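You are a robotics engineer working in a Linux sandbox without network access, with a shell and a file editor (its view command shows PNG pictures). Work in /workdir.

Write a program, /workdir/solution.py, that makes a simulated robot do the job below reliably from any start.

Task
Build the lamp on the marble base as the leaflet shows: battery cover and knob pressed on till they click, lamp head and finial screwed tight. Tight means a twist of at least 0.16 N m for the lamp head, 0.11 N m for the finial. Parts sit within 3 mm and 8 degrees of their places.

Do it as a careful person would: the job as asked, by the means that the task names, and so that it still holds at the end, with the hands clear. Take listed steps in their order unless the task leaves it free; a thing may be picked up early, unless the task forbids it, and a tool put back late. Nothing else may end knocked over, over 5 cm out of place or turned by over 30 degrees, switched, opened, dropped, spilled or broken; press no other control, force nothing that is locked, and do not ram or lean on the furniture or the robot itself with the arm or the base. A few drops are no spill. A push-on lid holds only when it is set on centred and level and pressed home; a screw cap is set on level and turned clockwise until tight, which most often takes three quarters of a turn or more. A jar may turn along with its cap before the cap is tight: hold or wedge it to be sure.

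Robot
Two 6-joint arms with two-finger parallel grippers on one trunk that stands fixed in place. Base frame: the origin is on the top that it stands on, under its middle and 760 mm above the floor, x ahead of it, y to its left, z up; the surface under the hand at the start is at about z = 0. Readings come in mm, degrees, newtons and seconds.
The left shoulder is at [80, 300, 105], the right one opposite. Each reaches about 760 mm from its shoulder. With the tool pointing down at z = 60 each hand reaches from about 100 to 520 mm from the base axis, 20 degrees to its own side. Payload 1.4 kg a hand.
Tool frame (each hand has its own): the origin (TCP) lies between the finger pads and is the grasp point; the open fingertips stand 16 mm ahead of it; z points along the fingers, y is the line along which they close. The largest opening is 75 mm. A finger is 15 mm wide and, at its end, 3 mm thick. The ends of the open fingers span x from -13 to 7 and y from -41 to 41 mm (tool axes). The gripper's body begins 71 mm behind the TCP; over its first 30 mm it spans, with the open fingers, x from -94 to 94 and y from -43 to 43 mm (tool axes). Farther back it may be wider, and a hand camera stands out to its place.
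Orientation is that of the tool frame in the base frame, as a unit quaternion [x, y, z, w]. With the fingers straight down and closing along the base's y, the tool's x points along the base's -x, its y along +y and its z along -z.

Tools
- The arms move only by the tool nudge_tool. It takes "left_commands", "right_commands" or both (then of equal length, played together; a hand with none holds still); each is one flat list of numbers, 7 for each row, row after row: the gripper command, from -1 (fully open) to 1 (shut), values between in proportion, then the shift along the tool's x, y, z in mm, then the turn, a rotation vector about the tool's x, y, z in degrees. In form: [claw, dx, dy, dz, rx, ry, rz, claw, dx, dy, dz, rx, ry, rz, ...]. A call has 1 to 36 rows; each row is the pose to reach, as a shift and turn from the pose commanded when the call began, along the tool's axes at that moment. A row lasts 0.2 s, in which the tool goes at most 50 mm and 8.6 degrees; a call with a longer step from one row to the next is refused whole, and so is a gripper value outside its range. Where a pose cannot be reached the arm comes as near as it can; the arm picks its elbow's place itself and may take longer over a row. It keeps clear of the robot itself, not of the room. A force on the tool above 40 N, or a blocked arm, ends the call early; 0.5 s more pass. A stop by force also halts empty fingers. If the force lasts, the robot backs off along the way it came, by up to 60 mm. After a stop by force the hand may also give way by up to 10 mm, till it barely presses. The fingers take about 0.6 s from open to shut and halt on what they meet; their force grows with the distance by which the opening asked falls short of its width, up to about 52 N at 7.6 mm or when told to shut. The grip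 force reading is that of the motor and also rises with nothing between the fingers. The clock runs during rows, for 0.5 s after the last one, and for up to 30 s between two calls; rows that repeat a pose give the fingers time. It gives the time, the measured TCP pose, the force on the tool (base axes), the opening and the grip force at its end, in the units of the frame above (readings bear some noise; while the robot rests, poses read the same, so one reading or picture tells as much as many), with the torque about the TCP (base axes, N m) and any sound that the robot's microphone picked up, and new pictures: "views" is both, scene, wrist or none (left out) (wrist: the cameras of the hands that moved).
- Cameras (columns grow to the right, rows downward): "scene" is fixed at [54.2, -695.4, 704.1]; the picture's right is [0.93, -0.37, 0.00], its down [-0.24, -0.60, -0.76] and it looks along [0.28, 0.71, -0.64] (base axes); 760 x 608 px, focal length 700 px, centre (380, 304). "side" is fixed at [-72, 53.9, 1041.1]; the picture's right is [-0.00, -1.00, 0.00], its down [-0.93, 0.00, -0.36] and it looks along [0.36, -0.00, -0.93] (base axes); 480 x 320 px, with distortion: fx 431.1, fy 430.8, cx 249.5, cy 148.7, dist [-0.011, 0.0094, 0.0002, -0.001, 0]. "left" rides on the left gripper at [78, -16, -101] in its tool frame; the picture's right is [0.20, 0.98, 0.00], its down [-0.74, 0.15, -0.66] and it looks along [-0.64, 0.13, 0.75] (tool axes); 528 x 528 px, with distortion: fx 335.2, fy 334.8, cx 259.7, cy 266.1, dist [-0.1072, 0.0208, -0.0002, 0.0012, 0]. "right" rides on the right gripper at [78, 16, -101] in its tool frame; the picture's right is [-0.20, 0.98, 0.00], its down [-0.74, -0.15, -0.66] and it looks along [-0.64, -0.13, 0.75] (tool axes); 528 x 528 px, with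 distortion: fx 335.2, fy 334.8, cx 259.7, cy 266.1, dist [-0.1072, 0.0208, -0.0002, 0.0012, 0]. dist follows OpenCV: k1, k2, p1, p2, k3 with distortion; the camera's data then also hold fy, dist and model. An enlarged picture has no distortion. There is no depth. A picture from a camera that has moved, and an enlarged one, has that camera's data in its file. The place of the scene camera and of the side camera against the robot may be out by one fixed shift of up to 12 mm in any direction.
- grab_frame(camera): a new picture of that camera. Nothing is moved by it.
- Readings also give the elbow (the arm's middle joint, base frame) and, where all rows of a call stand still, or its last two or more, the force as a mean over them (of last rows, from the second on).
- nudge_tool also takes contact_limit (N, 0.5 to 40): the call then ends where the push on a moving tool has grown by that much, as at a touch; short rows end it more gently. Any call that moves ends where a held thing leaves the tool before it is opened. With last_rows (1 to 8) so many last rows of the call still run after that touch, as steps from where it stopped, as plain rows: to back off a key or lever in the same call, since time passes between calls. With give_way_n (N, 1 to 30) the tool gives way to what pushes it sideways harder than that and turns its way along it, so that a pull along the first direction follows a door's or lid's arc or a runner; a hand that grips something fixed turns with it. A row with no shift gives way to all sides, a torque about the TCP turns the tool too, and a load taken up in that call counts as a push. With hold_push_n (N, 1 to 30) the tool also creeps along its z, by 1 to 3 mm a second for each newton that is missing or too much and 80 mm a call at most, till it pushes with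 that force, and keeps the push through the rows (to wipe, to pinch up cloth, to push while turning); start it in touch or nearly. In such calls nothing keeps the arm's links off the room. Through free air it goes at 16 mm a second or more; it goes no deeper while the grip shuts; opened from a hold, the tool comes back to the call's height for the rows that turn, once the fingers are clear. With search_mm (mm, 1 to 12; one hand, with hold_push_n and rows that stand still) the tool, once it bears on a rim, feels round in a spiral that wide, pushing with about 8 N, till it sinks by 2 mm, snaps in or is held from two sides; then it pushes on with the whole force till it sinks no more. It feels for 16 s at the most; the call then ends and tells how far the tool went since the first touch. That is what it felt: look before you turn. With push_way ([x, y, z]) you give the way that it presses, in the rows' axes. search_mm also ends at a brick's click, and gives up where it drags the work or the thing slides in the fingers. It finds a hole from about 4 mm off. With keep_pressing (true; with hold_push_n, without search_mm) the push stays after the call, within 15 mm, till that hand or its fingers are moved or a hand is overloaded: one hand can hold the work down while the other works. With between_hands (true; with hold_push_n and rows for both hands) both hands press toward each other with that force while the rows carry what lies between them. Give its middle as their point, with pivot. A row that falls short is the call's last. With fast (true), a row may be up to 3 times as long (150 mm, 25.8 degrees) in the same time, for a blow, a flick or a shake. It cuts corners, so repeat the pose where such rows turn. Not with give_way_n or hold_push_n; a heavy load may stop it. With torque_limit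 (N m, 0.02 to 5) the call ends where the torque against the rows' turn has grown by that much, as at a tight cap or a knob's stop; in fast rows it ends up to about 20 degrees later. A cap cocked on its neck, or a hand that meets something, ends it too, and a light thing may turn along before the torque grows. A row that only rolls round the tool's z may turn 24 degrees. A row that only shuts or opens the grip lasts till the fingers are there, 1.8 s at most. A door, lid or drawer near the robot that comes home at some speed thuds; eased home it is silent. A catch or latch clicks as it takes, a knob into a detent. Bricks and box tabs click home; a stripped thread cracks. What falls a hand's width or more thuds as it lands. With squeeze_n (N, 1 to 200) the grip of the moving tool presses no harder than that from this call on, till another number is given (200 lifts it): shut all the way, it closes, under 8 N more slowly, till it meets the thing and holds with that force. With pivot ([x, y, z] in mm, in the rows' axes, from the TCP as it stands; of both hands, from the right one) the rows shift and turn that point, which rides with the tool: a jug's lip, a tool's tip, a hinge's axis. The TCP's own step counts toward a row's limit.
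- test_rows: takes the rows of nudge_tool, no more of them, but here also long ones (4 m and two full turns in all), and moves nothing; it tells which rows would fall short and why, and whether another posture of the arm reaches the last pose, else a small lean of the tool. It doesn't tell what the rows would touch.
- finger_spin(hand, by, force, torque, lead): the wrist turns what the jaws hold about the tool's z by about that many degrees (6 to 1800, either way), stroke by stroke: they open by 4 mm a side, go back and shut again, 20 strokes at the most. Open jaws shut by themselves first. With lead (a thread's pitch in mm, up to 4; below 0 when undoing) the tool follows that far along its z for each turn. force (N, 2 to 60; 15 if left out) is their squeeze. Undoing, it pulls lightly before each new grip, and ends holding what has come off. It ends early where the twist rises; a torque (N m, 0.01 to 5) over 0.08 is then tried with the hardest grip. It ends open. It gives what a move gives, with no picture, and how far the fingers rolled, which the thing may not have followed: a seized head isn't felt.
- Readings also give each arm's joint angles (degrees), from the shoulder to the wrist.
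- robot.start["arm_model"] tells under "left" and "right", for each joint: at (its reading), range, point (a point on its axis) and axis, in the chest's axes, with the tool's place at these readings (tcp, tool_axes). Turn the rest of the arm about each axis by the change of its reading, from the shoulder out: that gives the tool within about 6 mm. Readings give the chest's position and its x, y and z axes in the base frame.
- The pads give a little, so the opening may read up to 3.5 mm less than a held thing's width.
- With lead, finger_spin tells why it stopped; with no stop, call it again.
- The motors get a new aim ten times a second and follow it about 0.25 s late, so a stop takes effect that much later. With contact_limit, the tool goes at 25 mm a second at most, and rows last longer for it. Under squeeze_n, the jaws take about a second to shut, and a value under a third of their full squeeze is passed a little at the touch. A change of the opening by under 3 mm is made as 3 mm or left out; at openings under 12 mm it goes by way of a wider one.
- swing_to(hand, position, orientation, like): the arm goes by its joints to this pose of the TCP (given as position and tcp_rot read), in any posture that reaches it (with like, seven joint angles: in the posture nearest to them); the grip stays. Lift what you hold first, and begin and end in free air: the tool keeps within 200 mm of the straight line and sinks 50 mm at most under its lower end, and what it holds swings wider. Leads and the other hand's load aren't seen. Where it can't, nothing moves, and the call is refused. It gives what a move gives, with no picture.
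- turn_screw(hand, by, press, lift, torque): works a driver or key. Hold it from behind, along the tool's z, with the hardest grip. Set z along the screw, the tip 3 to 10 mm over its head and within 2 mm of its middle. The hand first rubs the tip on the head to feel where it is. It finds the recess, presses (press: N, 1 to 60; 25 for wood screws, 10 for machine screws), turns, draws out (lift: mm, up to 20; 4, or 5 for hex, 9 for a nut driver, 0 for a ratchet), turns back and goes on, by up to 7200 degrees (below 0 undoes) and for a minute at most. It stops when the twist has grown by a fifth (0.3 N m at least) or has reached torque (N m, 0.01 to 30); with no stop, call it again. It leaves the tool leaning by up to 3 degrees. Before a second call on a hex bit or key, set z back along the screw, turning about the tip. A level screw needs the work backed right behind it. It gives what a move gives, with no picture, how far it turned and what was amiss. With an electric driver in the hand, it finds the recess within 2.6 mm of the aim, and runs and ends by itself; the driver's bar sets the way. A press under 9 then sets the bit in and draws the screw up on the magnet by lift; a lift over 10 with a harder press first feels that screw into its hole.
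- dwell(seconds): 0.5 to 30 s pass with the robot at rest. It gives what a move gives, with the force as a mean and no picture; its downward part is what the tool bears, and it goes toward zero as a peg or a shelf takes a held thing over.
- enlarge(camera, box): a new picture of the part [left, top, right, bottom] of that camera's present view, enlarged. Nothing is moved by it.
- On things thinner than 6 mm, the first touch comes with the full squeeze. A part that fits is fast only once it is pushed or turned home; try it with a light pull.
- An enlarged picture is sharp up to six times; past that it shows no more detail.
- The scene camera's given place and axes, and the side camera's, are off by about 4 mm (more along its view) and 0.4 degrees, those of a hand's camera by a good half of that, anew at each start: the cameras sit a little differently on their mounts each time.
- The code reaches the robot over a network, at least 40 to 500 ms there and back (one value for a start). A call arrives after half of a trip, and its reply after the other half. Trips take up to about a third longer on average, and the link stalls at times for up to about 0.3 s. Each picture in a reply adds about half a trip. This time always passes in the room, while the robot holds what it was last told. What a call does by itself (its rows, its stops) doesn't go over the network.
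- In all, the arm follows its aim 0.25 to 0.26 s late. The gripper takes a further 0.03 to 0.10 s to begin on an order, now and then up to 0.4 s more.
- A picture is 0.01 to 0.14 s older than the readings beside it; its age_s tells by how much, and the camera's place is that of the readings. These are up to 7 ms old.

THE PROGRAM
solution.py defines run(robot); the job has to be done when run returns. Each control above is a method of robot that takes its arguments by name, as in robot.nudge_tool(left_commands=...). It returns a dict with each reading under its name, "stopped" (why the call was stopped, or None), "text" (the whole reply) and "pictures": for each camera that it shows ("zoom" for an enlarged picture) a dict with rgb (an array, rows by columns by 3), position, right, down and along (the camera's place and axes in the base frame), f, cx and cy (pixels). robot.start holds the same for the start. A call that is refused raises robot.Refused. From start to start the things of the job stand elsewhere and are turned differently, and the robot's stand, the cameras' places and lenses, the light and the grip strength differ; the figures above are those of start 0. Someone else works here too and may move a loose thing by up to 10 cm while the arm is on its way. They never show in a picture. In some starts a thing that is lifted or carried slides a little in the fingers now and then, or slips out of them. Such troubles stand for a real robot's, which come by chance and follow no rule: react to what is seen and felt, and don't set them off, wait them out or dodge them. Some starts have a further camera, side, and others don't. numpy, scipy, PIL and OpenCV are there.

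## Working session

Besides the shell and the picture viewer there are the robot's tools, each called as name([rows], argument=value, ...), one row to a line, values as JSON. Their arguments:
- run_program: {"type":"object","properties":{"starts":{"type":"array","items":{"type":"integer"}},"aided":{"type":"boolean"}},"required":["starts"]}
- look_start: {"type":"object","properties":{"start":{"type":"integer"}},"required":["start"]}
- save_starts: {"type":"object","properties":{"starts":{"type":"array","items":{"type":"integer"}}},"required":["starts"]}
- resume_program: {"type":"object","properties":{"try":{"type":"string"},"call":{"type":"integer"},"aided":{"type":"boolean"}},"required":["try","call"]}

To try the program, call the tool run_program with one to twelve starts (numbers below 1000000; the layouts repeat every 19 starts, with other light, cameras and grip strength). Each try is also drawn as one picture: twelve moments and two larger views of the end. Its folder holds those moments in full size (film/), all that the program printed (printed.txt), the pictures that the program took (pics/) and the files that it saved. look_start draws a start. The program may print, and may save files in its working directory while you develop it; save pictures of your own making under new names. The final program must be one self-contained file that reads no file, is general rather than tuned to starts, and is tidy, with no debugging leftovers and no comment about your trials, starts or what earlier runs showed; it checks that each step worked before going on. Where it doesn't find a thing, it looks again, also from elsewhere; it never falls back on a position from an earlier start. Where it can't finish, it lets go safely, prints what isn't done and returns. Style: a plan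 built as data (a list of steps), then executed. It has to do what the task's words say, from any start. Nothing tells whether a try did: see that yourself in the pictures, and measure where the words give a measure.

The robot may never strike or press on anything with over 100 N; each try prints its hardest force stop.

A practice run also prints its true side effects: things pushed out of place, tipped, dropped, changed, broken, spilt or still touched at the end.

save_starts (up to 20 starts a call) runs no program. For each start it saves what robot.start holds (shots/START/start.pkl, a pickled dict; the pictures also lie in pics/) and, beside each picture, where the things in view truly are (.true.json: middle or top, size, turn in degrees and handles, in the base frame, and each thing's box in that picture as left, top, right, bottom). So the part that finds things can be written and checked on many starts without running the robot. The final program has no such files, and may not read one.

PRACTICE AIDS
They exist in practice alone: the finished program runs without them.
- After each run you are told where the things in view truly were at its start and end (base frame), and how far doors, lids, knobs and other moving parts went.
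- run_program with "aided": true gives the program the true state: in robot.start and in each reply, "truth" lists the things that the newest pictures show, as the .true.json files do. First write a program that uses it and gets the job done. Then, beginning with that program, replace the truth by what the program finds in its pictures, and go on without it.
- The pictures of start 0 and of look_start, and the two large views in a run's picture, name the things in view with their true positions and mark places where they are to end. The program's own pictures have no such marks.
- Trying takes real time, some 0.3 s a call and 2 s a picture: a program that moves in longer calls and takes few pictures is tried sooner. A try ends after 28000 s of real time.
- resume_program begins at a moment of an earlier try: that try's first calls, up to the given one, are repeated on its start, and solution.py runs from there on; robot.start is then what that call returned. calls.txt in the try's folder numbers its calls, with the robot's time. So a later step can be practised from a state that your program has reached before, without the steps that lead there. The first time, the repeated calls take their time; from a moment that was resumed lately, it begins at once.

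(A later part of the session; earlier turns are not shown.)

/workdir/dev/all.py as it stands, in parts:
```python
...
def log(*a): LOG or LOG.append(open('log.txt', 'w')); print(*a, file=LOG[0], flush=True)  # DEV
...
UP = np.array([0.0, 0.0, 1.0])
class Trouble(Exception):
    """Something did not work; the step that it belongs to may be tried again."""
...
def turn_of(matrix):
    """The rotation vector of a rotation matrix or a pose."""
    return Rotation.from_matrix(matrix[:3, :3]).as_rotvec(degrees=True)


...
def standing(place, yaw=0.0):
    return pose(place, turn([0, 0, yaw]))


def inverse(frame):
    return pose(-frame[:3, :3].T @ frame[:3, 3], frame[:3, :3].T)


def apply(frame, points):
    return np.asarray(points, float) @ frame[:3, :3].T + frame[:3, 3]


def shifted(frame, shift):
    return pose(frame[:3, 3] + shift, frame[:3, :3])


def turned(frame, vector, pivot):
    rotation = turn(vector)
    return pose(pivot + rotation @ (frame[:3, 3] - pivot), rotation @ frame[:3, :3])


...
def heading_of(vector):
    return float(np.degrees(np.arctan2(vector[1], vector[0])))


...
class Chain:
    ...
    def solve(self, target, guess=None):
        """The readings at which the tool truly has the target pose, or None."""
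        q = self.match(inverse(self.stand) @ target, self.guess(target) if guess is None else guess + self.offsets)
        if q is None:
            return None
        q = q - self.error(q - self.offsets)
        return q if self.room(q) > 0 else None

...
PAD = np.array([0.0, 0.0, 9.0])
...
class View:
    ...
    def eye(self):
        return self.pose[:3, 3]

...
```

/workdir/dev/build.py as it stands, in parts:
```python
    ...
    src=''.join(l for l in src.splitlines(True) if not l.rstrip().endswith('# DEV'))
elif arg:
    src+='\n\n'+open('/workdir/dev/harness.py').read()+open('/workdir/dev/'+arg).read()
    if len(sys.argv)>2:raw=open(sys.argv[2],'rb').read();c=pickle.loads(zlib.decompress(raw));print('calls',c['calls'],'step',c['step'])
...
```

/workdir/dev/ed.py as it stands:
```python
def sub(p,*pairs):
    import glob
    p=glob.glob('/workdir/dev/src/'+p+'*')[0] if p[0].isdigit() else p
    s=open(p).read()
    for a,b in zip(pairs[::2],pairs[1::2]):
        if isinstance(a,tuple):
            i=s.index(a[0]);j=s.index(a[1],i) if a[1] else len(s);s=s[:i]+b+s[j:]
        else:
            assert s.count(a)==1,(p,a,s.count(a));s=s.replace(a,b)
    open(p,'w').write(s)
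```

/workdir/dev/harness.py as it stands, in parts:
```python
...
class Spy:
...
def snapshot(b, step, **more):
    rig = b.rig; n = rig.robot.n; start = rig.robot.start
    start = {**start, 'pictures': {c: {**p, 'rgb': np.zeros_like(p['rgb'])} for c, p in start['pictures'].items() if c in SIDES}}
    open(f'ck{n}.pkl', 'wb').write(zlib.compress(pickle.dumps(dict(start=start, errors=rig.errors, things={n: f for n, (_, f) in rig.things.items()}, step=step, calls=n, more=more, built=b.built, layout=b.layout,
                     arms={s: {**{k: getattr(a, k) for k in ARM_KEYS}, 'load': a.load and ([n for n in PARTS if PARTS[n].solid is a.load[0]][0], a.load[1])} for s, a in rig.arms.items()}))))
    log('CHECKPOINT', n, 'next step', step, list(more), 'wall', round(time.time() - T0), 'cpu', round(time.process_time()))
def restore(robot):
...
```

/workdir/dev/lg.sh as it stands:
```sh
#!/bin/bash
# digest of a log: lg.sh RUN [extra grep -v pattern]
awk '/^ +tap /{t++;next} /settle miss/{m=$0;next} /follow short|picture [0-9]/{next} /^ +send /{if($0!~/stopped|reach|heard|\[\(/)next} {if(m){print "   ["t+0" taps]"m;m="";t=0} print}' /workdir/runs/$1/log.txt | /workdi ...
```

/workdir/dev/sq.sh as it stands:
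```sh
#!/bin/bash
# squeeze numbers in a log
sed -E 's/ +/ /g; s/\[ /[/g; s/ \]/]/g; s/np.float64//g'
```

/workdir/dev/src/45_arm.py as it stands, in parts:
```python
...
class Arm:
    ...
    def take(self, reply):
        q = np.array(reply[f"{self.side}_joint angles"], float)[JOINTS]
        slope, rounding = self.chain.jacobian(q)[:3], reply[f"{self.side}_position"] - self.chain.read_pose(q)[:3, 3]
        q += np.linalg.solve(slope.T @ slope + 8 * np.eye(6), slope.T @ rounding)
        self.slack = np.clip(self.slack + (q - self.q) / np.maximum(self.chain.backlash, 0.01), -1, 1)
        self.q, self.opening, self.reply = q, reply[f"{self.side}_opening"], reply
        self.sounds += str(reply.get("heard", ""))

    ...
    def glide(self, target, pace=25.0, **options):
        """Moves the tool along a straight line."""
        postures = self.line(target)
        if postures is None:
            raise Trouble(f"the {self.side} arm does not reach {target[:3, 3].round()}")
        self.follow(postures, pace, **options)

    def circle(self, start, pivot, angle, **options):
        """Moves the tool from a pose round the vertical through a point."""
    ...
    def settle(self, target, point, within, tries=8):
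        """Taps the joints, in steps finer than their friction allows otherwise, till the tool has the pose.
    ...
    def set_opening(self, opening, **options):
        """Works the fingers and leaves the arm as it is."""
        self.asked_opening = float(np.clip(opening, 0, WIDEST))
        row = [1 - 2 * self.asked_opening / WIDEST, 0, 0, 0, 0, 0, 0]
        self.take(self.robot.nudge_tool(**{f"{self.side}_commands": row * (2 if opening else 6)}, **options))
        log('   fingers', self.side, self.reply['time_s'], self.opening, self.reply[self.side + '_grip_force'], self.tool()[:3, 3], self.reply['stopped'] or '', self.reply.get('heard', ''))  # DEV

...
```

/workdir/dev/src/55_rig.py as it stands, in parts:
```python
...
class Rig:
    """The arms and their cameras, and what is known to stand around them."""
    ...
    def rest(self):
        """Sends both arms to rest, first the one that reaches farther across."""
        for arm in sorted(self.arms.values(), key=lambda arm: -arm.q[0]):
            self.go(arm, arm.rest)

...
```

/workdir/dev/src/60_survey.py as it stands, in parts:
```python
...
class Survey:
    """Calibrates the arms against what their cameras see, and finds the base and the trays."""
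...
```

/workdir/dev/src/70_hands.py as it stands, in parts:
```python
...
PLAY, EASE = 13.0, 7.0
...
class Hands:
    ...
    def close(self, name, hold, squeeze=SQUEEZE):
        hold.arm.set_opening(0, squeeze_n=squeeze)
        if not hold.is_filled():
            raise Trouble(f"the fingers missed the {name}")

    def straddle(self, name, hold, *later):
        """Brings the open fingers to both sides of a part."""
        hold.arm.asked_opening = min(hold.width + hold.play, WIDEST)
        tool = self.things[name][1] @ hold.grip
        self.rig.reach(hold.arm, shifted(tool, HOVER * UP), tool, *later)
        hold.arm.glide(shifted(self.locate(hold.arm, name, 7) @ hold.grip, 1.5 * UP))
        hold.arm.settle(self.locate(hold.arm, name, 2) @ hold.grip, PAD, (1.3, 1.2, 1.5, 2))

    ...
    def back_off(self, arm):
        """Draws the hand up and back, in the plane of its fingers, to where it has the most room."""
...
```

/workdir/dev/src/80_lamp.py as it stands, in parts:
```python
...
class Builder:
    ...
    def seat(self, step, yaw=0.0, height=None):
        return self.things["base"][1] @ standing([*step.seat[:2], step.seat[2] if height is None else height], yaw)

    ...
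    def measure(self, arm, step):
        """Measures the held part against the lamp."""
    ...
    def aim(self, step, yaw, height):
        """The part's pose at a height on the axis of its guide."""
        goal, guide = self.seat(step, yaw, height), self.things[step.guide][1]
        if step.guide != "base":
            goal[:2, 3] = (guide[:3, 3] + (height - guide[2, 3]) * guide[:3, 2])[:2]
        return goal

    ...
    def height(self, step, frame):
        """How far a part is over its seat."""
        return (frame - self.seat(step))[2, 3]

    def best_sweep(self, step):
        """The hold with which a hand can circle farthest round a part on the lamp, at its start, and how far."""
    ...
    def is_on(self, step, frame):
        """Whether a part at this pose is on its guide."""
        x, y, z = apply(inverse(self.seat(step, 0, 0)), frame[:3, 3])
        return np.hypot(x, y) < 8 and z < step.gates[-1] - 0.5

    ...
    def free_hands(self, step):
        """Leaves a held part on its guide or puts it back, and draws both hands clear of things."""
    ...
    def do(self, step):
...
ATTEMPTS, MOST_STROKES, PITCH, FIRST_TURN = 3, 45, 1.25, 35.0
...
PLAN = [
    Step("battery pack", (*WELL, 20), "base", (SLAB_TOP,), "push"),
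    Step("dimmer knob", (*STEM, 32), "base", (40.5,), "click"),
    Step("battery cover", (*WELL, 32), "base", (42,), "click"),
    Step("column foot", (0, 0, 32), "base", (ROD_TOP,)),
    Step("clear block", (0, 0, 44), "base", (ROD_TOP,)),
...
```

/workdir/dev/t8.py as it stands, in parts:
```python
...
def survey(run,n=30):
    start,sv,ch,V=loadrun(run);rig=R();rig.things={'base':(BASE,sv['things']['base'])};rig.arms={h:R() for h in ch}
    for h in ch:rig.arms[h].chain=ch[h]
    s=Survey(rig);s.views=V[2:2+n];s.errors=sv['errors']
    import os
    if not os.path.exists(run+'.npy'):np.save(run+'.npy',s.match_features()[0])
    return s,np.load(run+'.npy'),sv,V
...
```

```bash
cd /workdir/dev; cat > /tmp/p.py <<'EOF'
from ed import sub
sub('80',
'EASY = -25.0\n', 'EASY = -25.0\nATTEMPTS = 4\nPITCH, FIRST_TURN, MOST_STROKES = 1.25, 35.0, 45\n',
('    tight: float = 0.0', '\n\nclass Builder'), '''    tight: float = 0.0  # the twist, in N m, to which a screwed part is tightened
    squeeze: float = 0.0    # the grip, in N, under which the fingers slip on it at a somewhat greater twist
''',
'[2] < (-0.7 if step.finish == "screw" else -1.5):', '[2] < (1.0 if step.finish == "screw" else -1.5):',
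('    def screw(self, step):', '    def is_near'), '''    def twist(self, arm, step, pivot, angle):
        """Turns the gripped part clockwise, and tells whether it resisted as a tight one does."""
        try:
            arm.circle(arm.tool(), pivot, -angle, push=0.7, free=False, torque_limit=step.tight)
        except Stopped as stop:
            if "torque" not in str(stop):
                raise
            return True
        return False

    def screw(self, step):
        """Turns a part that is started on its thread, stroke by stroke, till it has proved tight twice running."""
        hold, sweep = self.best_sweep(step)
        arm, tool, pivot = hold.arm, self.things[step.name][1] @ hold.grip, self.things[step.name][1][:3, 3]
        start, hold.grip = hold.grip, standing((0, 0, 0), -sweep / 2) @ hold.grip
        self.hands.straddle(step.name, hold, tool, turned(tool, -sweep * UP, pivot))
        frame = self.things[step.name][1]
        pivot, yaw, proofs = frame[:3, 3].copy(), heading_of(frame[:3, 0]), 0
        floor = pivot[2] - max(self.height(step, frame), 0)
        log('    screw', arm.side, sweep, pivot - self.seat(step)[:3, 3])  # DEV
        for stroke in range(MOST_STROKES):
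            self.hands.close(step.name, hold, step.squeeze)
            before = arm.tool()
            proofs = proofs + 1 if self.twist(arm, step, pivot, sweep if stroke else sweep / 2) else 0
            change = arm.tool() @ inverse(before)
            drift = apply(change, pivot) - pivot
            log('    STROKE', stroke, step.squeeze, step.tight, proofs, 'turned', turn_of(change), 'drift', drift, 'T', arm.reply[arm.side + '_torque'], 'F', arm.reply[arm.side + '_wrist_force'], arm.reply[arm.side + '_grip_force'], arm.opening, arm.sounds)  # DEV
            arm.set_opening(hold.width + PLAY)
            if turn_of(change)[2] < -40:
                pivot[:2] += np.clip(0.5 * np.linalg.solve(np.eye(2) - change[:2, :2], drift[:2]), -1, 1)
            pivot[2] = frame[2, 3] = max(floor, pivot[2] + PITCH * turn_of(change)[2] / 360)
            if proofs == 2:
                self.hands.back_off(arm)
                return
            tool = standing(pivot, yaw) @ start
            back = turn_of(tool @ inverse(arm.tool()))[2]
            arm.circle(turned(tool, -back * UP, pivot), pivot, back)
            arm.settle(tool, PAD, (1.5, 1.5, 1.5, 4), 3)
        raise Trouble(f"the {step.name} does not get tight")

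''',
'''            frame = self.aim(step, yaw, step.gates[-1] - 2.5)
''', '''            t0 = arm.tool(); arm.glide(shifted(t0, 4 * UP), 10, free=False); log('    PULL', (arm.tool() - t0)[:3, 3]); arm.glide(t0, 10, free=False); log('    PULL back', (arm.tool() - t0)[:3, 3])  # DEV
            frame = self.aim(step, yaw, step.gates[-1] - 1.0)
''',
('ATTEMPTS, MOST_STROKES, PITCH', 'STUD_TOP = 244'), '',
'tight=0.16, squeeze=9', 'tight=0.21, squeeze=19',
'tight=0.13, squeeze=9', 'tight=0.17, squeeze=26')
EOF
python3 /tmp/p.py 2>&1 || (cp /tmp/p.py ./p_.py; python3 p_.py)
cat > e3.py <<'EOF'
JOBS = {2: [0], 15: [11, 12, 13, 14], 14: [11], 3: [0, 11, 12, 13, 14], 4: [11, 14], 9: [10], 11: [7]}
def run(robot):
    global ATTEMPTS
    b, ck = restore(robot); ATTEMPTS = 2
    try:
        for k in JOBS[ck['layout']]:
            if k < ck['step']: continue
            log('STEP', PLAN[k].name); b.do(PLAN[k]); snapshot(b, k + 1)
    except Exception: log(traceback.format_exc()); print(traceback.format_exc()[-200:])
EOF
python3 build.py e3.py ../runs/018_start15/ck208.pkl
```

```text
Traceback (most recent call last):
  File "/tmp/p.py", line 1, in <module>
    from ed import sub
ModuleNotFoundError: No module named 'ed'
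calls 208 step 14
2008 lines
```

resume_program(try="018_start15", call=208)

```text
start 15: the program ran to its end; ended at 1005 s after 163 calls; force stops 0; side effects: none; picture: runs/019_start15/film.png
truly, at the start (base frame, mm): column foot middle [254.0, -397.0, 6.0], turned -170.0 degrees; clear block middle [243.0, -164.0, 18.0], turned -57.0 degrees; spacer ring middle [257.0, -267.0, 10.0], turned -37.0 degrees; amber block middle [490.0, -389.0, 12.0], turned 59.0 degrees; spacer ring middle [392.0, -389.0, 5.0], turned 73.0 degrees; green block middle [326.0, -185.0, 15.0], turned 168.0 degrees; spacer ring middle [469.0, -152.0, 10.0], turned 114.0 degrees; red bead middle [370.0, -251.0, 14.0], turned 147.0 degrees; battery pack middle [291.0, 248.0, 16.0], turned 8.0 degrees; diffuser tube middle [246.0, 141.0, 26.0], turned -44.0 degrees; lampshade middle [429.0, 232.0, 49.0], turned -88.0 degrees; battery cover middle [304.0, 175.0, 13.0], turned 0.0 degrees; dimmer knob middle [299.0, 378.0, 9.0], turned 36.0 degrees; lamp head middle [445.0, -246.0, 19.0], turned -11.0 degrees; finial middle [213.0, 236.0, 17.0], turned -123.0 degrees; lamp parts tray middle [373.0, -241.0, 6.0], turned -88.0 degrees
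truly, at the end (base frame, mm): column foot middle [254.0, -397.0, 6.0], turned -170.0 degrees; clear block middle [243.0, -164.0, 18.0], turned -57.0 degrees; spacer ring middle [257.0, -267.0, 10.0], turned -37.0 degrees; amber block middle [490.0, -389.0, 12.0], turned 59.0 degrees; spacer ring middle [392.0, -389.0, 5.0], turned 73.0 degrees; green block middle [326.0, -185.0, 15.0], turned 168.0 degrees; spacer ring middle [469.0, -152.0, 10.0], turned 114.0 degrees; red bead middle [370.0, -251.0, 14.0], turned 147.0 degrees; battery pack middle [291.0, 248.0, 16.0], turned 8.0 degrees; diffuser tube middle [394.0, -5.0, 199.0], turned -25.0 degrees; lampshade middle [393.0, -5.0, 194.0], turned -114.0 degrees; battery cover middle [304.0, 175.0, 13.0], turned 0.0 degrees; dimmer knob middle [299.0, 378.0, 9.0], turned 36.0 degrees; lamp head middle [393.0, -5.0, 203.0], turned -133.0 degrees; finial middle [393.0, -5.0, 249.0], turned 33.0 degrees; marble lamp base middle [393.0, -5.0, 85.0], turned -88.0 degrees
finial: the left arm was stopped: stopped in row 6 (left hand): the held thing left the tool; the commanded pose is now the measured one
```

```bash
cd /workdir/dev; W=170 ./lg.sh 019_start15 "cameras|fingers|settle miss|^ +File|~~|swing" | tail -62; grep -n -B3 -A3 "left the tool" ../runs/019_start15/log.txt | ./sq.sh | cut -c1-200 | head -12
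```

```text
STEP finial
 way -15.854565788403251 ('left', 44, (-5.9)) relay -inf
 locate finial [-0.34 -0.03 0.19] [-0. 0. 0.] support 0.61 0.16
 locate finial [0.94 -0.55 0.84] [0. 0. 0.] support 0.49 0.32
 send left 7 555.5 [205.14 236.82 70.26] lag [0.02 0. -1.06 1.09 -0.2 -0.16] F [-0.3, 1.4, -1.4] 4.9 stopped in row 6 (left hand): the held thing left the tool; the comma
TROUBLE the left arm was stopped: stopped in row 6 (left hand): the held thing left the tool; the commanded pose is now the measured one [' self.send([*commands, commands
 weight finial 0.4
cover left [0.31 0.86 1. 1.84]
 found finial [210.64 236.74 5.36] 0 0 0.7
 way -15.536851982025233 ('left', 44, (-5.5)) relay -inf
 locate finial [0.98 0.16 0.57] [-0. 0. -0.] support 0.54 0.12
 locate finial [-0.03 -1.22 0.2] [0. 0. -0.] support 0.52 0.4
 inspect finial [-0.16 0.22 0.14] [-0.02 0.74 0.03] held y -0.24 support 0.56
 watch [8.64 -17.89 92.06 52.46 45.62 -26.45] [-130.33 -249.31 52.22] shows 30.924898841433325
 sight [0.24 -0.39 0.85] [0.01 -0.45 0.03] support [0.55 0.56] off [-1.01 -1.98 262.85] lean 0.2 [10, 11]
 sight [0. -0.19 0.07] [0.05 -0.38 -0.02] support [0.48 0.53] off [-0.76 0.01 247.41] lean 0.3 [12, 13]
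 sight [0.11 0.08 -0.14] [-0.17 -0.22 -0.02] support [0.43 0.46] off [-0.63 0.05 244.49] lean 0.3 [14, 15]
 PULL [-0.02 -0. 0.68]
 PULL back [0.23 -0.22 1.61]
 weight finial 0.56
 locate finial [0.26 0.66 1.33] [-0. 0. 0.] support 0.44 0.1
 locate finial [-0.01 0.89 -0.15] [0. -0. -0.] support 0.54 0.37
 screw left 90 [-0.32 1.49 6.88]
 STROKE 0 26 0.17 0 turned [0.42 0.39 -44.4] drift [-1.09 -0.93 -1.04] T [0.06, 0.03, 0.08] F [-3.2, 0.8, 0.5] 24.0 21.9 
 STROKE 1 26 0.17 0 turned [-0.09 0.17 -89.63] drift [0.34 -1.49 -0.62] T [0.05, 0.07, 0.06] F [-4.2, 1.4, -0.2] 23.7 21.9 
 STROKE 2 26 0.17 0 turned [0.04 0.11 -89.69] drift [0.21 -0.95 -0.67] T [0.05, 0.1, 0.04] F [-4.0, 1.7, 0.0] 24.7 21.9 
 STROKE 3 26 0.17 0 turned [-0.2 0.59 -89.48] drift [-1.15 0.95 -0.66] T [0.02, 0.08, 0.09] F [-2.5, 1.1, 0.3] 22.4 21.9 
 STROKE 4 26 0.17 0 turned [0.25 0.35 -89.43] drift [0.8 -0.6 -0.37] T [0.0, 0.11, 0.08] F [-0.5, -0.1, -0.4] 24.7 21.9 
 STROKE 5 26 0.17 0 turned [0.29 0.51 -89.57] drift [0.02 -0.24 -0.67] T [-0.02, 0.01, 0.07] F [-3.3, 2.1, 0.1] 23.5 21.9 
 STROKE 6 26 0.17 0 turned [0.17 0.68 -89.26] drift [-1.15 1.16 -0.92] T [-0.01, 0.1, 0.04] F [-4.0, 1.6, 0.5] 22.9 21.9 
 STROKE 7 26 0.17 0 turned [0.16 0.16 -89.48] drift [0.62 -1.23 -0.47] T [0.06, 0.11, 0.06] F [-1.8, 1.1, -0.5] 23.6 21.9 
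 STROKE 8 26 0.17 0 turned [-0.03 0.75 -89.49] drift [-0.54 0.61 -0.72] T [0.04, 0.08, 0.07] F [-4.1, 2.2, -0.5] 23.8 21.9 
 STROKE 9 26 0.17 0 turned [0.32 0.23 -89.54] drift [0.6 -0.32 -0.81] T [0.04, 0.07, 0.11] F [-3.4, 1.4, -0.3] 24.7 21.9 
 STROKE 10 26 0.17 0 turned [0.2 -0. -89.51] drift [0.47 -0.47 -0.79] T [0.06, 0.08, 0.1] F [-3.5, 0.5, 0.0] 24.3 21.9 
 STROKE 11 26 0.17 0 turned [0.41 0.29 -89.51] drift [-0.18 -0.06 -0.39] T [-0.01, 0.06, 0.07] F [-3.5, 1.0, 0.7] 24.0 21.9 
 STROKE 12 26 0.17 0 turned [0.32 0.08 -89.42] drift [0.28 0.23 -0.03] T [0.06, 0.05, 0.1] F [-4.0, 0.6, -0.4] 24.9 21.9 
 STROKE 13 26 0.17 0 turned [0.29 0.21 -89.78] drift [0.1 -0.15 -0.54] T [-0.06, 0.0, 0.07] F [-3.8, 1.8, -0.5] 24.2 21.9 
 STROKE 14 26 0.17 0 turned [0.42 0.45 -89.69] drift [0.26 0.06 -0.57] T [0.01, 0.01, 0.09] F [-3.9, 1.1, 0.8] 25.0 21.9 
 STROKE 15 26 0.17 0 turned [0.22 0.62 -89.28] drift [-0.3 0.37 -0.85] T [0.09, 0.1, 0.1] F [-4.4, 0.9, 0.0] 24.3 22.1 
 STROKE 16 26 0.17 0 turned [0.21 0.25 -89.53] drift [-0.29 -0.24 -0.75] T [0.07, 0.07, 0.08] F [-3.3, 1.6, -0.1] 24.7 21.9 
 STROKE 17 26 0.17 0 turned [0.51 0.27 -89.54] drift [-0.26 0.5 -0.1] T [0.08, 0.03, 0.09] F [-3.2, 1.2, -0.1] 23.0 21.9 
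 STROKE 18 26 0.17 0 turned [0.09 0.54 -89.18] drift [-1.04 0.71 -0.77] T [0.05, 0.1, 0.06] F [-3.8, 1.1, 0.6] 23.9 21.9 
 STROKE 19 26 0.17 0 turned [0.21 0.22 -89.8] drift [0.75 -0.41 -0.79] T [-0.03, 0.01, 0.06] F [-4.3, 1.7, -0.2] 24.0 21.9 
 STROKE 20 26 0.17 0 turned [0.37 0.14 -89.66] drift [0.63 -0.02 -0.66] T [0.02, 0.0, 0.07] F [-3.8, 1.3, 0.1] 22.9 21.9 
 send left 21 987.3 [393.99 10.14 260.61] lag [-2.71 8.76 -12.74 13.86 -9.98 -16.38] F [2.5, -0.8, 4.7] 21.9 stopped in row 16 (left hand): the torque grew by the amount 
 STROKE 21 26 0.17 1 turned [-0.4 0.25 -76.15] drift [-0.55 -1.76 0.13] T [0.03, -0.1, 0.03] F [-1.8, 0.7, -0.2] 24.1 21.9 
 send left 21 998.5 [386.74 5.73 259.14] lag [-19.85 6.29 -8.19 7.96 -70.15 -85.1] F [-1.8, 3.6, -3.2] 21.9 stopped in row 4 (left hand): the torque grew by the amount as
 STROKE 22 26 0.17 2 turned [-0.99 -0.15 -4.84] drift [-2.06 -2. 0.09] T [0.1, -0.04, -0.01] F [-0.6, 0.1, -0.1] 25.0 21.9 
 sight [0.25 -0.13 0.83] [-0. -0.01 0.] support [0. 0.57] off [0.24 -0.15 238.13] lean 0.0 [18, 19]
 CHECK finial [0.24 -0.15 0.83] 0.0
CHECKPOINT 371 next step 15 [] wall 1125 cpu 25
15- tap [0.18 0. 0. -0.45 0. 0.] gone [-0.11 0.18 -0.03 -0.58 0.03 -0.2]
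16- settle miss [-0.25 -0.41 -0.04 0.29 0.13 -0.24]
17- fingers left 553.2 22.1 14.0 [203.75 238.08 27.75] 
18: send left 7 555.5 [205.14 236.82 70.26] lag [0.02 0. -1.06 1.09 -0.2 -0.16] F [-0.3, 1.4, -1.4] 4.9 stopped in row 6 (left hand): the held thing left the tool; the commanded pose is now the measur
19- swing 556.3 [0.09 0.09 0.01 0.02 0.01 0.1]
20:TROUBLE the left arm was stopped: stopped in row 6 (left hand): the held thing left the tool; the commanded pose is now the measured one [' self.send([*commands, commands[-1]], **options)', ' File 
21- fingers left 558.1 0.0 20.8 [205.09 236.92 70.2] 
22- weight finial 0.4
23- fingers left 559.7 30.0 0.0 [205.11 236.9 70.18] 
```

```bash
cd /workdir/dev; cat > p_.py <<'EOF'
from ed import sub
sub('80',
'''at a somewhat greater twist
''', '''at a somewhat greater twist

    def is_entered(self, height):
        """Whether the part, with its foot at this height, is on its guide; a thread lets it hardly sink at first."""
        return height < self.gates[-1] + (1.3 if self.finish == "screw" else -1.2)
''',
'''            if apply(inverse(gate), self.measure(arm, step)[:3, 3])[2] < (1.0 if step.finish == "screw" else -1.5):''',
'''            if self.is_on(step, self.measure(arm, step)):''',
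'''        return np.hypot(x, y) < 8 and z < step.gates[-1] - 0.5''',
'''        return np.hypot(x, y) < 8 and step.is_entered(z)''',
('            t0 = arm.tool(); arm.glide', '        else:\n            self.lower'), '''            if not self.is_fast(arm):
                raise Trouble(f"the thread of the {step.name} has not caught")
            frame = self.aim(step, yaw, step.gates[-1] - 0.5)
''',
'''    def twist(self, arm''', '''    def is_fast(self, arm):
        """Tries with a light pull whether the held part is fixed."""
        before = arm.tool()
        arm.glide(shifted(before, 4.5 * UP), 10, free=False)
        log('    PULL', (arm.tool() - before)[:3, 3])  # DEV
        return (arm.tool() - before)[2, 3] < 2.8

    def twist(self, arm''',
'''            if self.is_on(step, frame) or hold.arm.opening < 3:''',
'''            if hold.arm.opening < 3 or self.is_on(step, frame) and (step.finish != "screw" or self.is_fast(hold.arm)):''',
'''        raise Trouble(f"the {step.name} could not be fitted")
''', '''        with contextlib.suppress(Trouble):
            self.free_hands(step)
        raise Trouble(f"the {step.name} could not be fitted")
''',
'''tight=0.17, squeeze=26),
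]
''', '''tight=0.17, squeeze=26),
]


def run(robot):
    robot = Spy(robot, robot.start, 0); pickle.dump(robot.start, open('start.pkl', 'wb'))  # DEV
    rig = Rig(robot)
    builder = Builder(rig, Survey(rig))
    try:
        builder.survey.run()
        for step in PLAN:
            builder.layout = -1; snapshot(builder, PLAN.index(step)); log('STEP', step.name)  # DEV
            builder.do(step)
        print("The lamp is built.")
    except Trouble as trouble:
        log(traceback.format_exc())  # DEV
        print(f"Giving up: {trouble}. Not fitted: {', '.join(step.name for step in PLAN if step.name not in builder.built)}.")
    try:
        rig.rest()
    except Trouble as trouble:
        print(f"The hands stay where they are: {trouble}.")
''')
sub('45',
'''            self.take(self.robot.nudge_tool(**{f"{self.side}_commands": np.ravel(rows).tolist()}, **options))
''', '''            self.play(rows, **options)
''',
'''        self.take(self.robot.nudge_tool(**{f"{self.side}_commands": row * (2 if opening else 6)}, **options))
''', '''        self.play([row] * (2 if opening else 6), **options)
''',
'''    def send(self''', '''    def play(self, rows, **options):
        try:
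            self.take(self.robot.nudge_tool(**{f"{self.side}_commands": np.ravel(rows).tolist()}, **options))
        except self.robot.Refused as refusal:
            raise Trouble(f"a move of the {self.side} arm was refused: {refusal}") from refusal

    def send(self''')
EOF
python3 p_.py
cat > full.py <<'EOF'
EOF
cat > res.py <<'EOF'
def run(robot):
    b, ck = restore(robot)
    try:
        for k in range(ck['step'], LAST + 1):
            if k > ck['step']: snapshot(b, k)
            log('STEP', PLAN[k].name); b.do(PLAN[k])
        b.rig.rest()
    except Exception: log(traceback.format_exc()); print(traceback.format_exc()[-200:])
LAST = 14
EOF
python3 - <<'EOF'
s=open('/workdir/dev/build.py').read()
s=s.replace("elif arg:\n","elif arg=='full':\n    src+='\\n\\n'+open('/workdir/dev/harness.py').read()\nelif arg:\n",1)
open('/workdir/dev/build.py','w').write(s)
EOF
rm full.py; python3 build.py full; cat src/58_finder.py; df -h /workdir | tail -1; du -sh ../runs
```

```text
2036 lines


# ---------------------------------------------------------------- finding the parts

PLAN_STEP = 3.0
WELL_SEEN, BARELY_SEEN = 0.25, 0.2
FLOORS = {"left tray": TRAY_FLOOR, "right tray": TRAY_FLOOR, "base": SLAB_TOP}


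class Finder:
    """Finds loose parts by their colours in a plan of the table, and then by their edges."""

    def __init__(self, things, views):
        self.things, self.views = things, views
        grid = np.mgrid[40:680:PLAN_STEP, -620:620:PLAN_STEP, 0:1].transpose(1, 2, 3, 0)
        self.shape, self.ground = grid.shape[:2], floor_under(things, grid.reshape(-1, 3))
        self.weights = [view.merits(self.ground + 15 * UP) for view in views]

    def spots(self, part):
        """The places where the part's colour stands out most, each with its share of that colour."""
        points = self.ground + min(0.7 * part.solid.height, 30) * UP
        total, likeness = sum(self.weights) + 0.02, np.zeros(len(points))
        for view, weights in zip(self.views, self.weights):
            seen = weights > 0
            colours = tones(sample(view.rgb, view.project(points).reshape(*self.shape, 2)).reshape(-1, 3)[seen])
            likeness[seen] += weights[seen] * resemblance(colours, part.colour)
        size = 0.5 * part.solid.radius / PLAN_STEP
        inner, outer = (cv2.GaussianBlur((likeness / total).reshape(self.shape), (0, 0), blur) for blur in (size, 2.5 * size))
        contrast = inner - outer
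        peaks = np.flatnonzero((contrast == cv2.dilate(contrast, np.ones((7, 7)))) & (contrast > max(0.03, 0.2 * contrast.max())))
        return [(self.ground[peak], inner.flat[peak]) for peak in peaks[np.argsort(-contrast.flat[peaks])[:12]]]

    def best_views(self, point, count):
        merits = np.array([view.merits(point[None])[0] for view in self.views])
        return [self.views[k] for k in np.argsort(-merits)[:count] if merits[k] > 0]

    def sightings(self, part):
        """Poses that the part may have, each with a measure of how well the pictures show it there."""
        solid, rough = part.solid, []
        grain = max(2.5, solid.radius / 10)
        span = min(0.6 * solid.bound, 6 * grain)
        for place, share in self.spots(part):
            views, tried = self.best_views(place + 9 * UP, 4), []
            for lean in part.leans:
                period = part.period or (360 if lean else 1)
                for yaw in np.arange(0, period, 22.5):
                    frame = part.resting(place, yaw, lean)
                    for _ in range(2 if solid.radius > 50 else 1):
                        frame = search(views, solid, frame, [span, span, 0, 0, 0, 11 * (period > 1)], grain)
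                    tried.append((support(views, solid, frame, grain), share, frame))
            rough += sorted(tried, key=lambda each: -each[0])[:len(part.leans)]
        found = []
        for _, share, frame in sorted(rough, key=lambda each: -each[0] * each[1] ** 0.3)[:6]:
            views, turns = self.best_views(apply(frame, solid.middle), 10), bool(part.period or lean_of(frame) > 20)
            frame = shifted(frame, (floor_under(self.things, frame[None, :3, 3])[0, 2] - lowest([(solid, frame)])) * UP)
            frame = search(views, solid, frame, [1.5 * grain, 1.5 * grain, 0, 0, 0, 6 * turns], grain / 2)
            if support(views, solid, frame, grain / 2) > 0.1:
                frame = fit(views, solid, frame, [3, 3, 0.4, 0.7, 0.7, 5 * turns], [grain, 2, 1.5])
                found.append((support(views, solid, frame, 1.0) * min(1, share / 0.3) ** 0.4, frame))
        return found

    def by_label(self, part, frame):
        """The pose, of the four that look alike, in which the printed face of the battery is its top."""
        strip = np.array([[x, y, part.solid.height] for x in range(-15, 16) for y in range(-4, 5)])

        def print_share(frame):
            points, printed, seen = apply(frame, strip), 0.1 + 0.03 * frame[2, 2], 1.0
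            for view in self.views:
                weights = view.merits(points) * (unit(view.eye - points) @ frame[:3, 2] > 0.3) / 10
                reds = sample(view.rgb, view.project(points)[None])[0, :, 0]
                printed += weights @ (reds > 1.3 * np.percentile(reds, 25) + 12)
                seen += weights.sum()
            return printed / seen

        return max((turned(frame, roll * frame[:3, 0], apply(frame, part.solid.middle)) for roll in (0, 90, 180, 270)), key=print_share)

    def find(self, names):
        """Enters these parts among the things, the surest first, and returns those that it did not find."""
        missing = list(names)
        seen = [(sure, part, frame) for part in dict.fromkeys(PARTS[name] for name in names) for sure, frame in self.sightings(part)]
        self.seen = seen  # DEV
        for sure, part, frame in sorted(seen, key=lambda each: -each[0]):
            name = next((name for name in missing if PARTS[name] is part), None)
            known = [thing for other, thing in self.things.items() if other in PARTS and other not in missing]
            if name and sure > WELL_SEEN and clearance([(part.solid, frame)], known) > -2.5:
                frame = self.by_label(part, frame) if name == "battery pack" else frame
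                log('  found', name, frame[:3, 3], round(heading_of(frame[:3, 0])), round(lean_of(frame)), round(sure, 2))  # DEV
                self.things[name] = part.solid, frame
                missing.remove(name)
        return missing


def floor_under(things, points):
    """The points, dropped onto the table, a tray or the base."""
    points = points * [1, 1, 0]
    for name, height in FLOORS.items():
        solid, frame = things[name]
        points[(np.abs(apply(inverse(frame), points)) < solid.corners.max(0) - 2).all(1), 2] = height
    return points


def resemblance(colours, colour):
    return np.exp(-0.5 * (((colours - colour[0]) / colour[1]) ** 2).sum(-1))
/dev/vda        252G  2.8G   79G   4% /
1.3G	../runs
```

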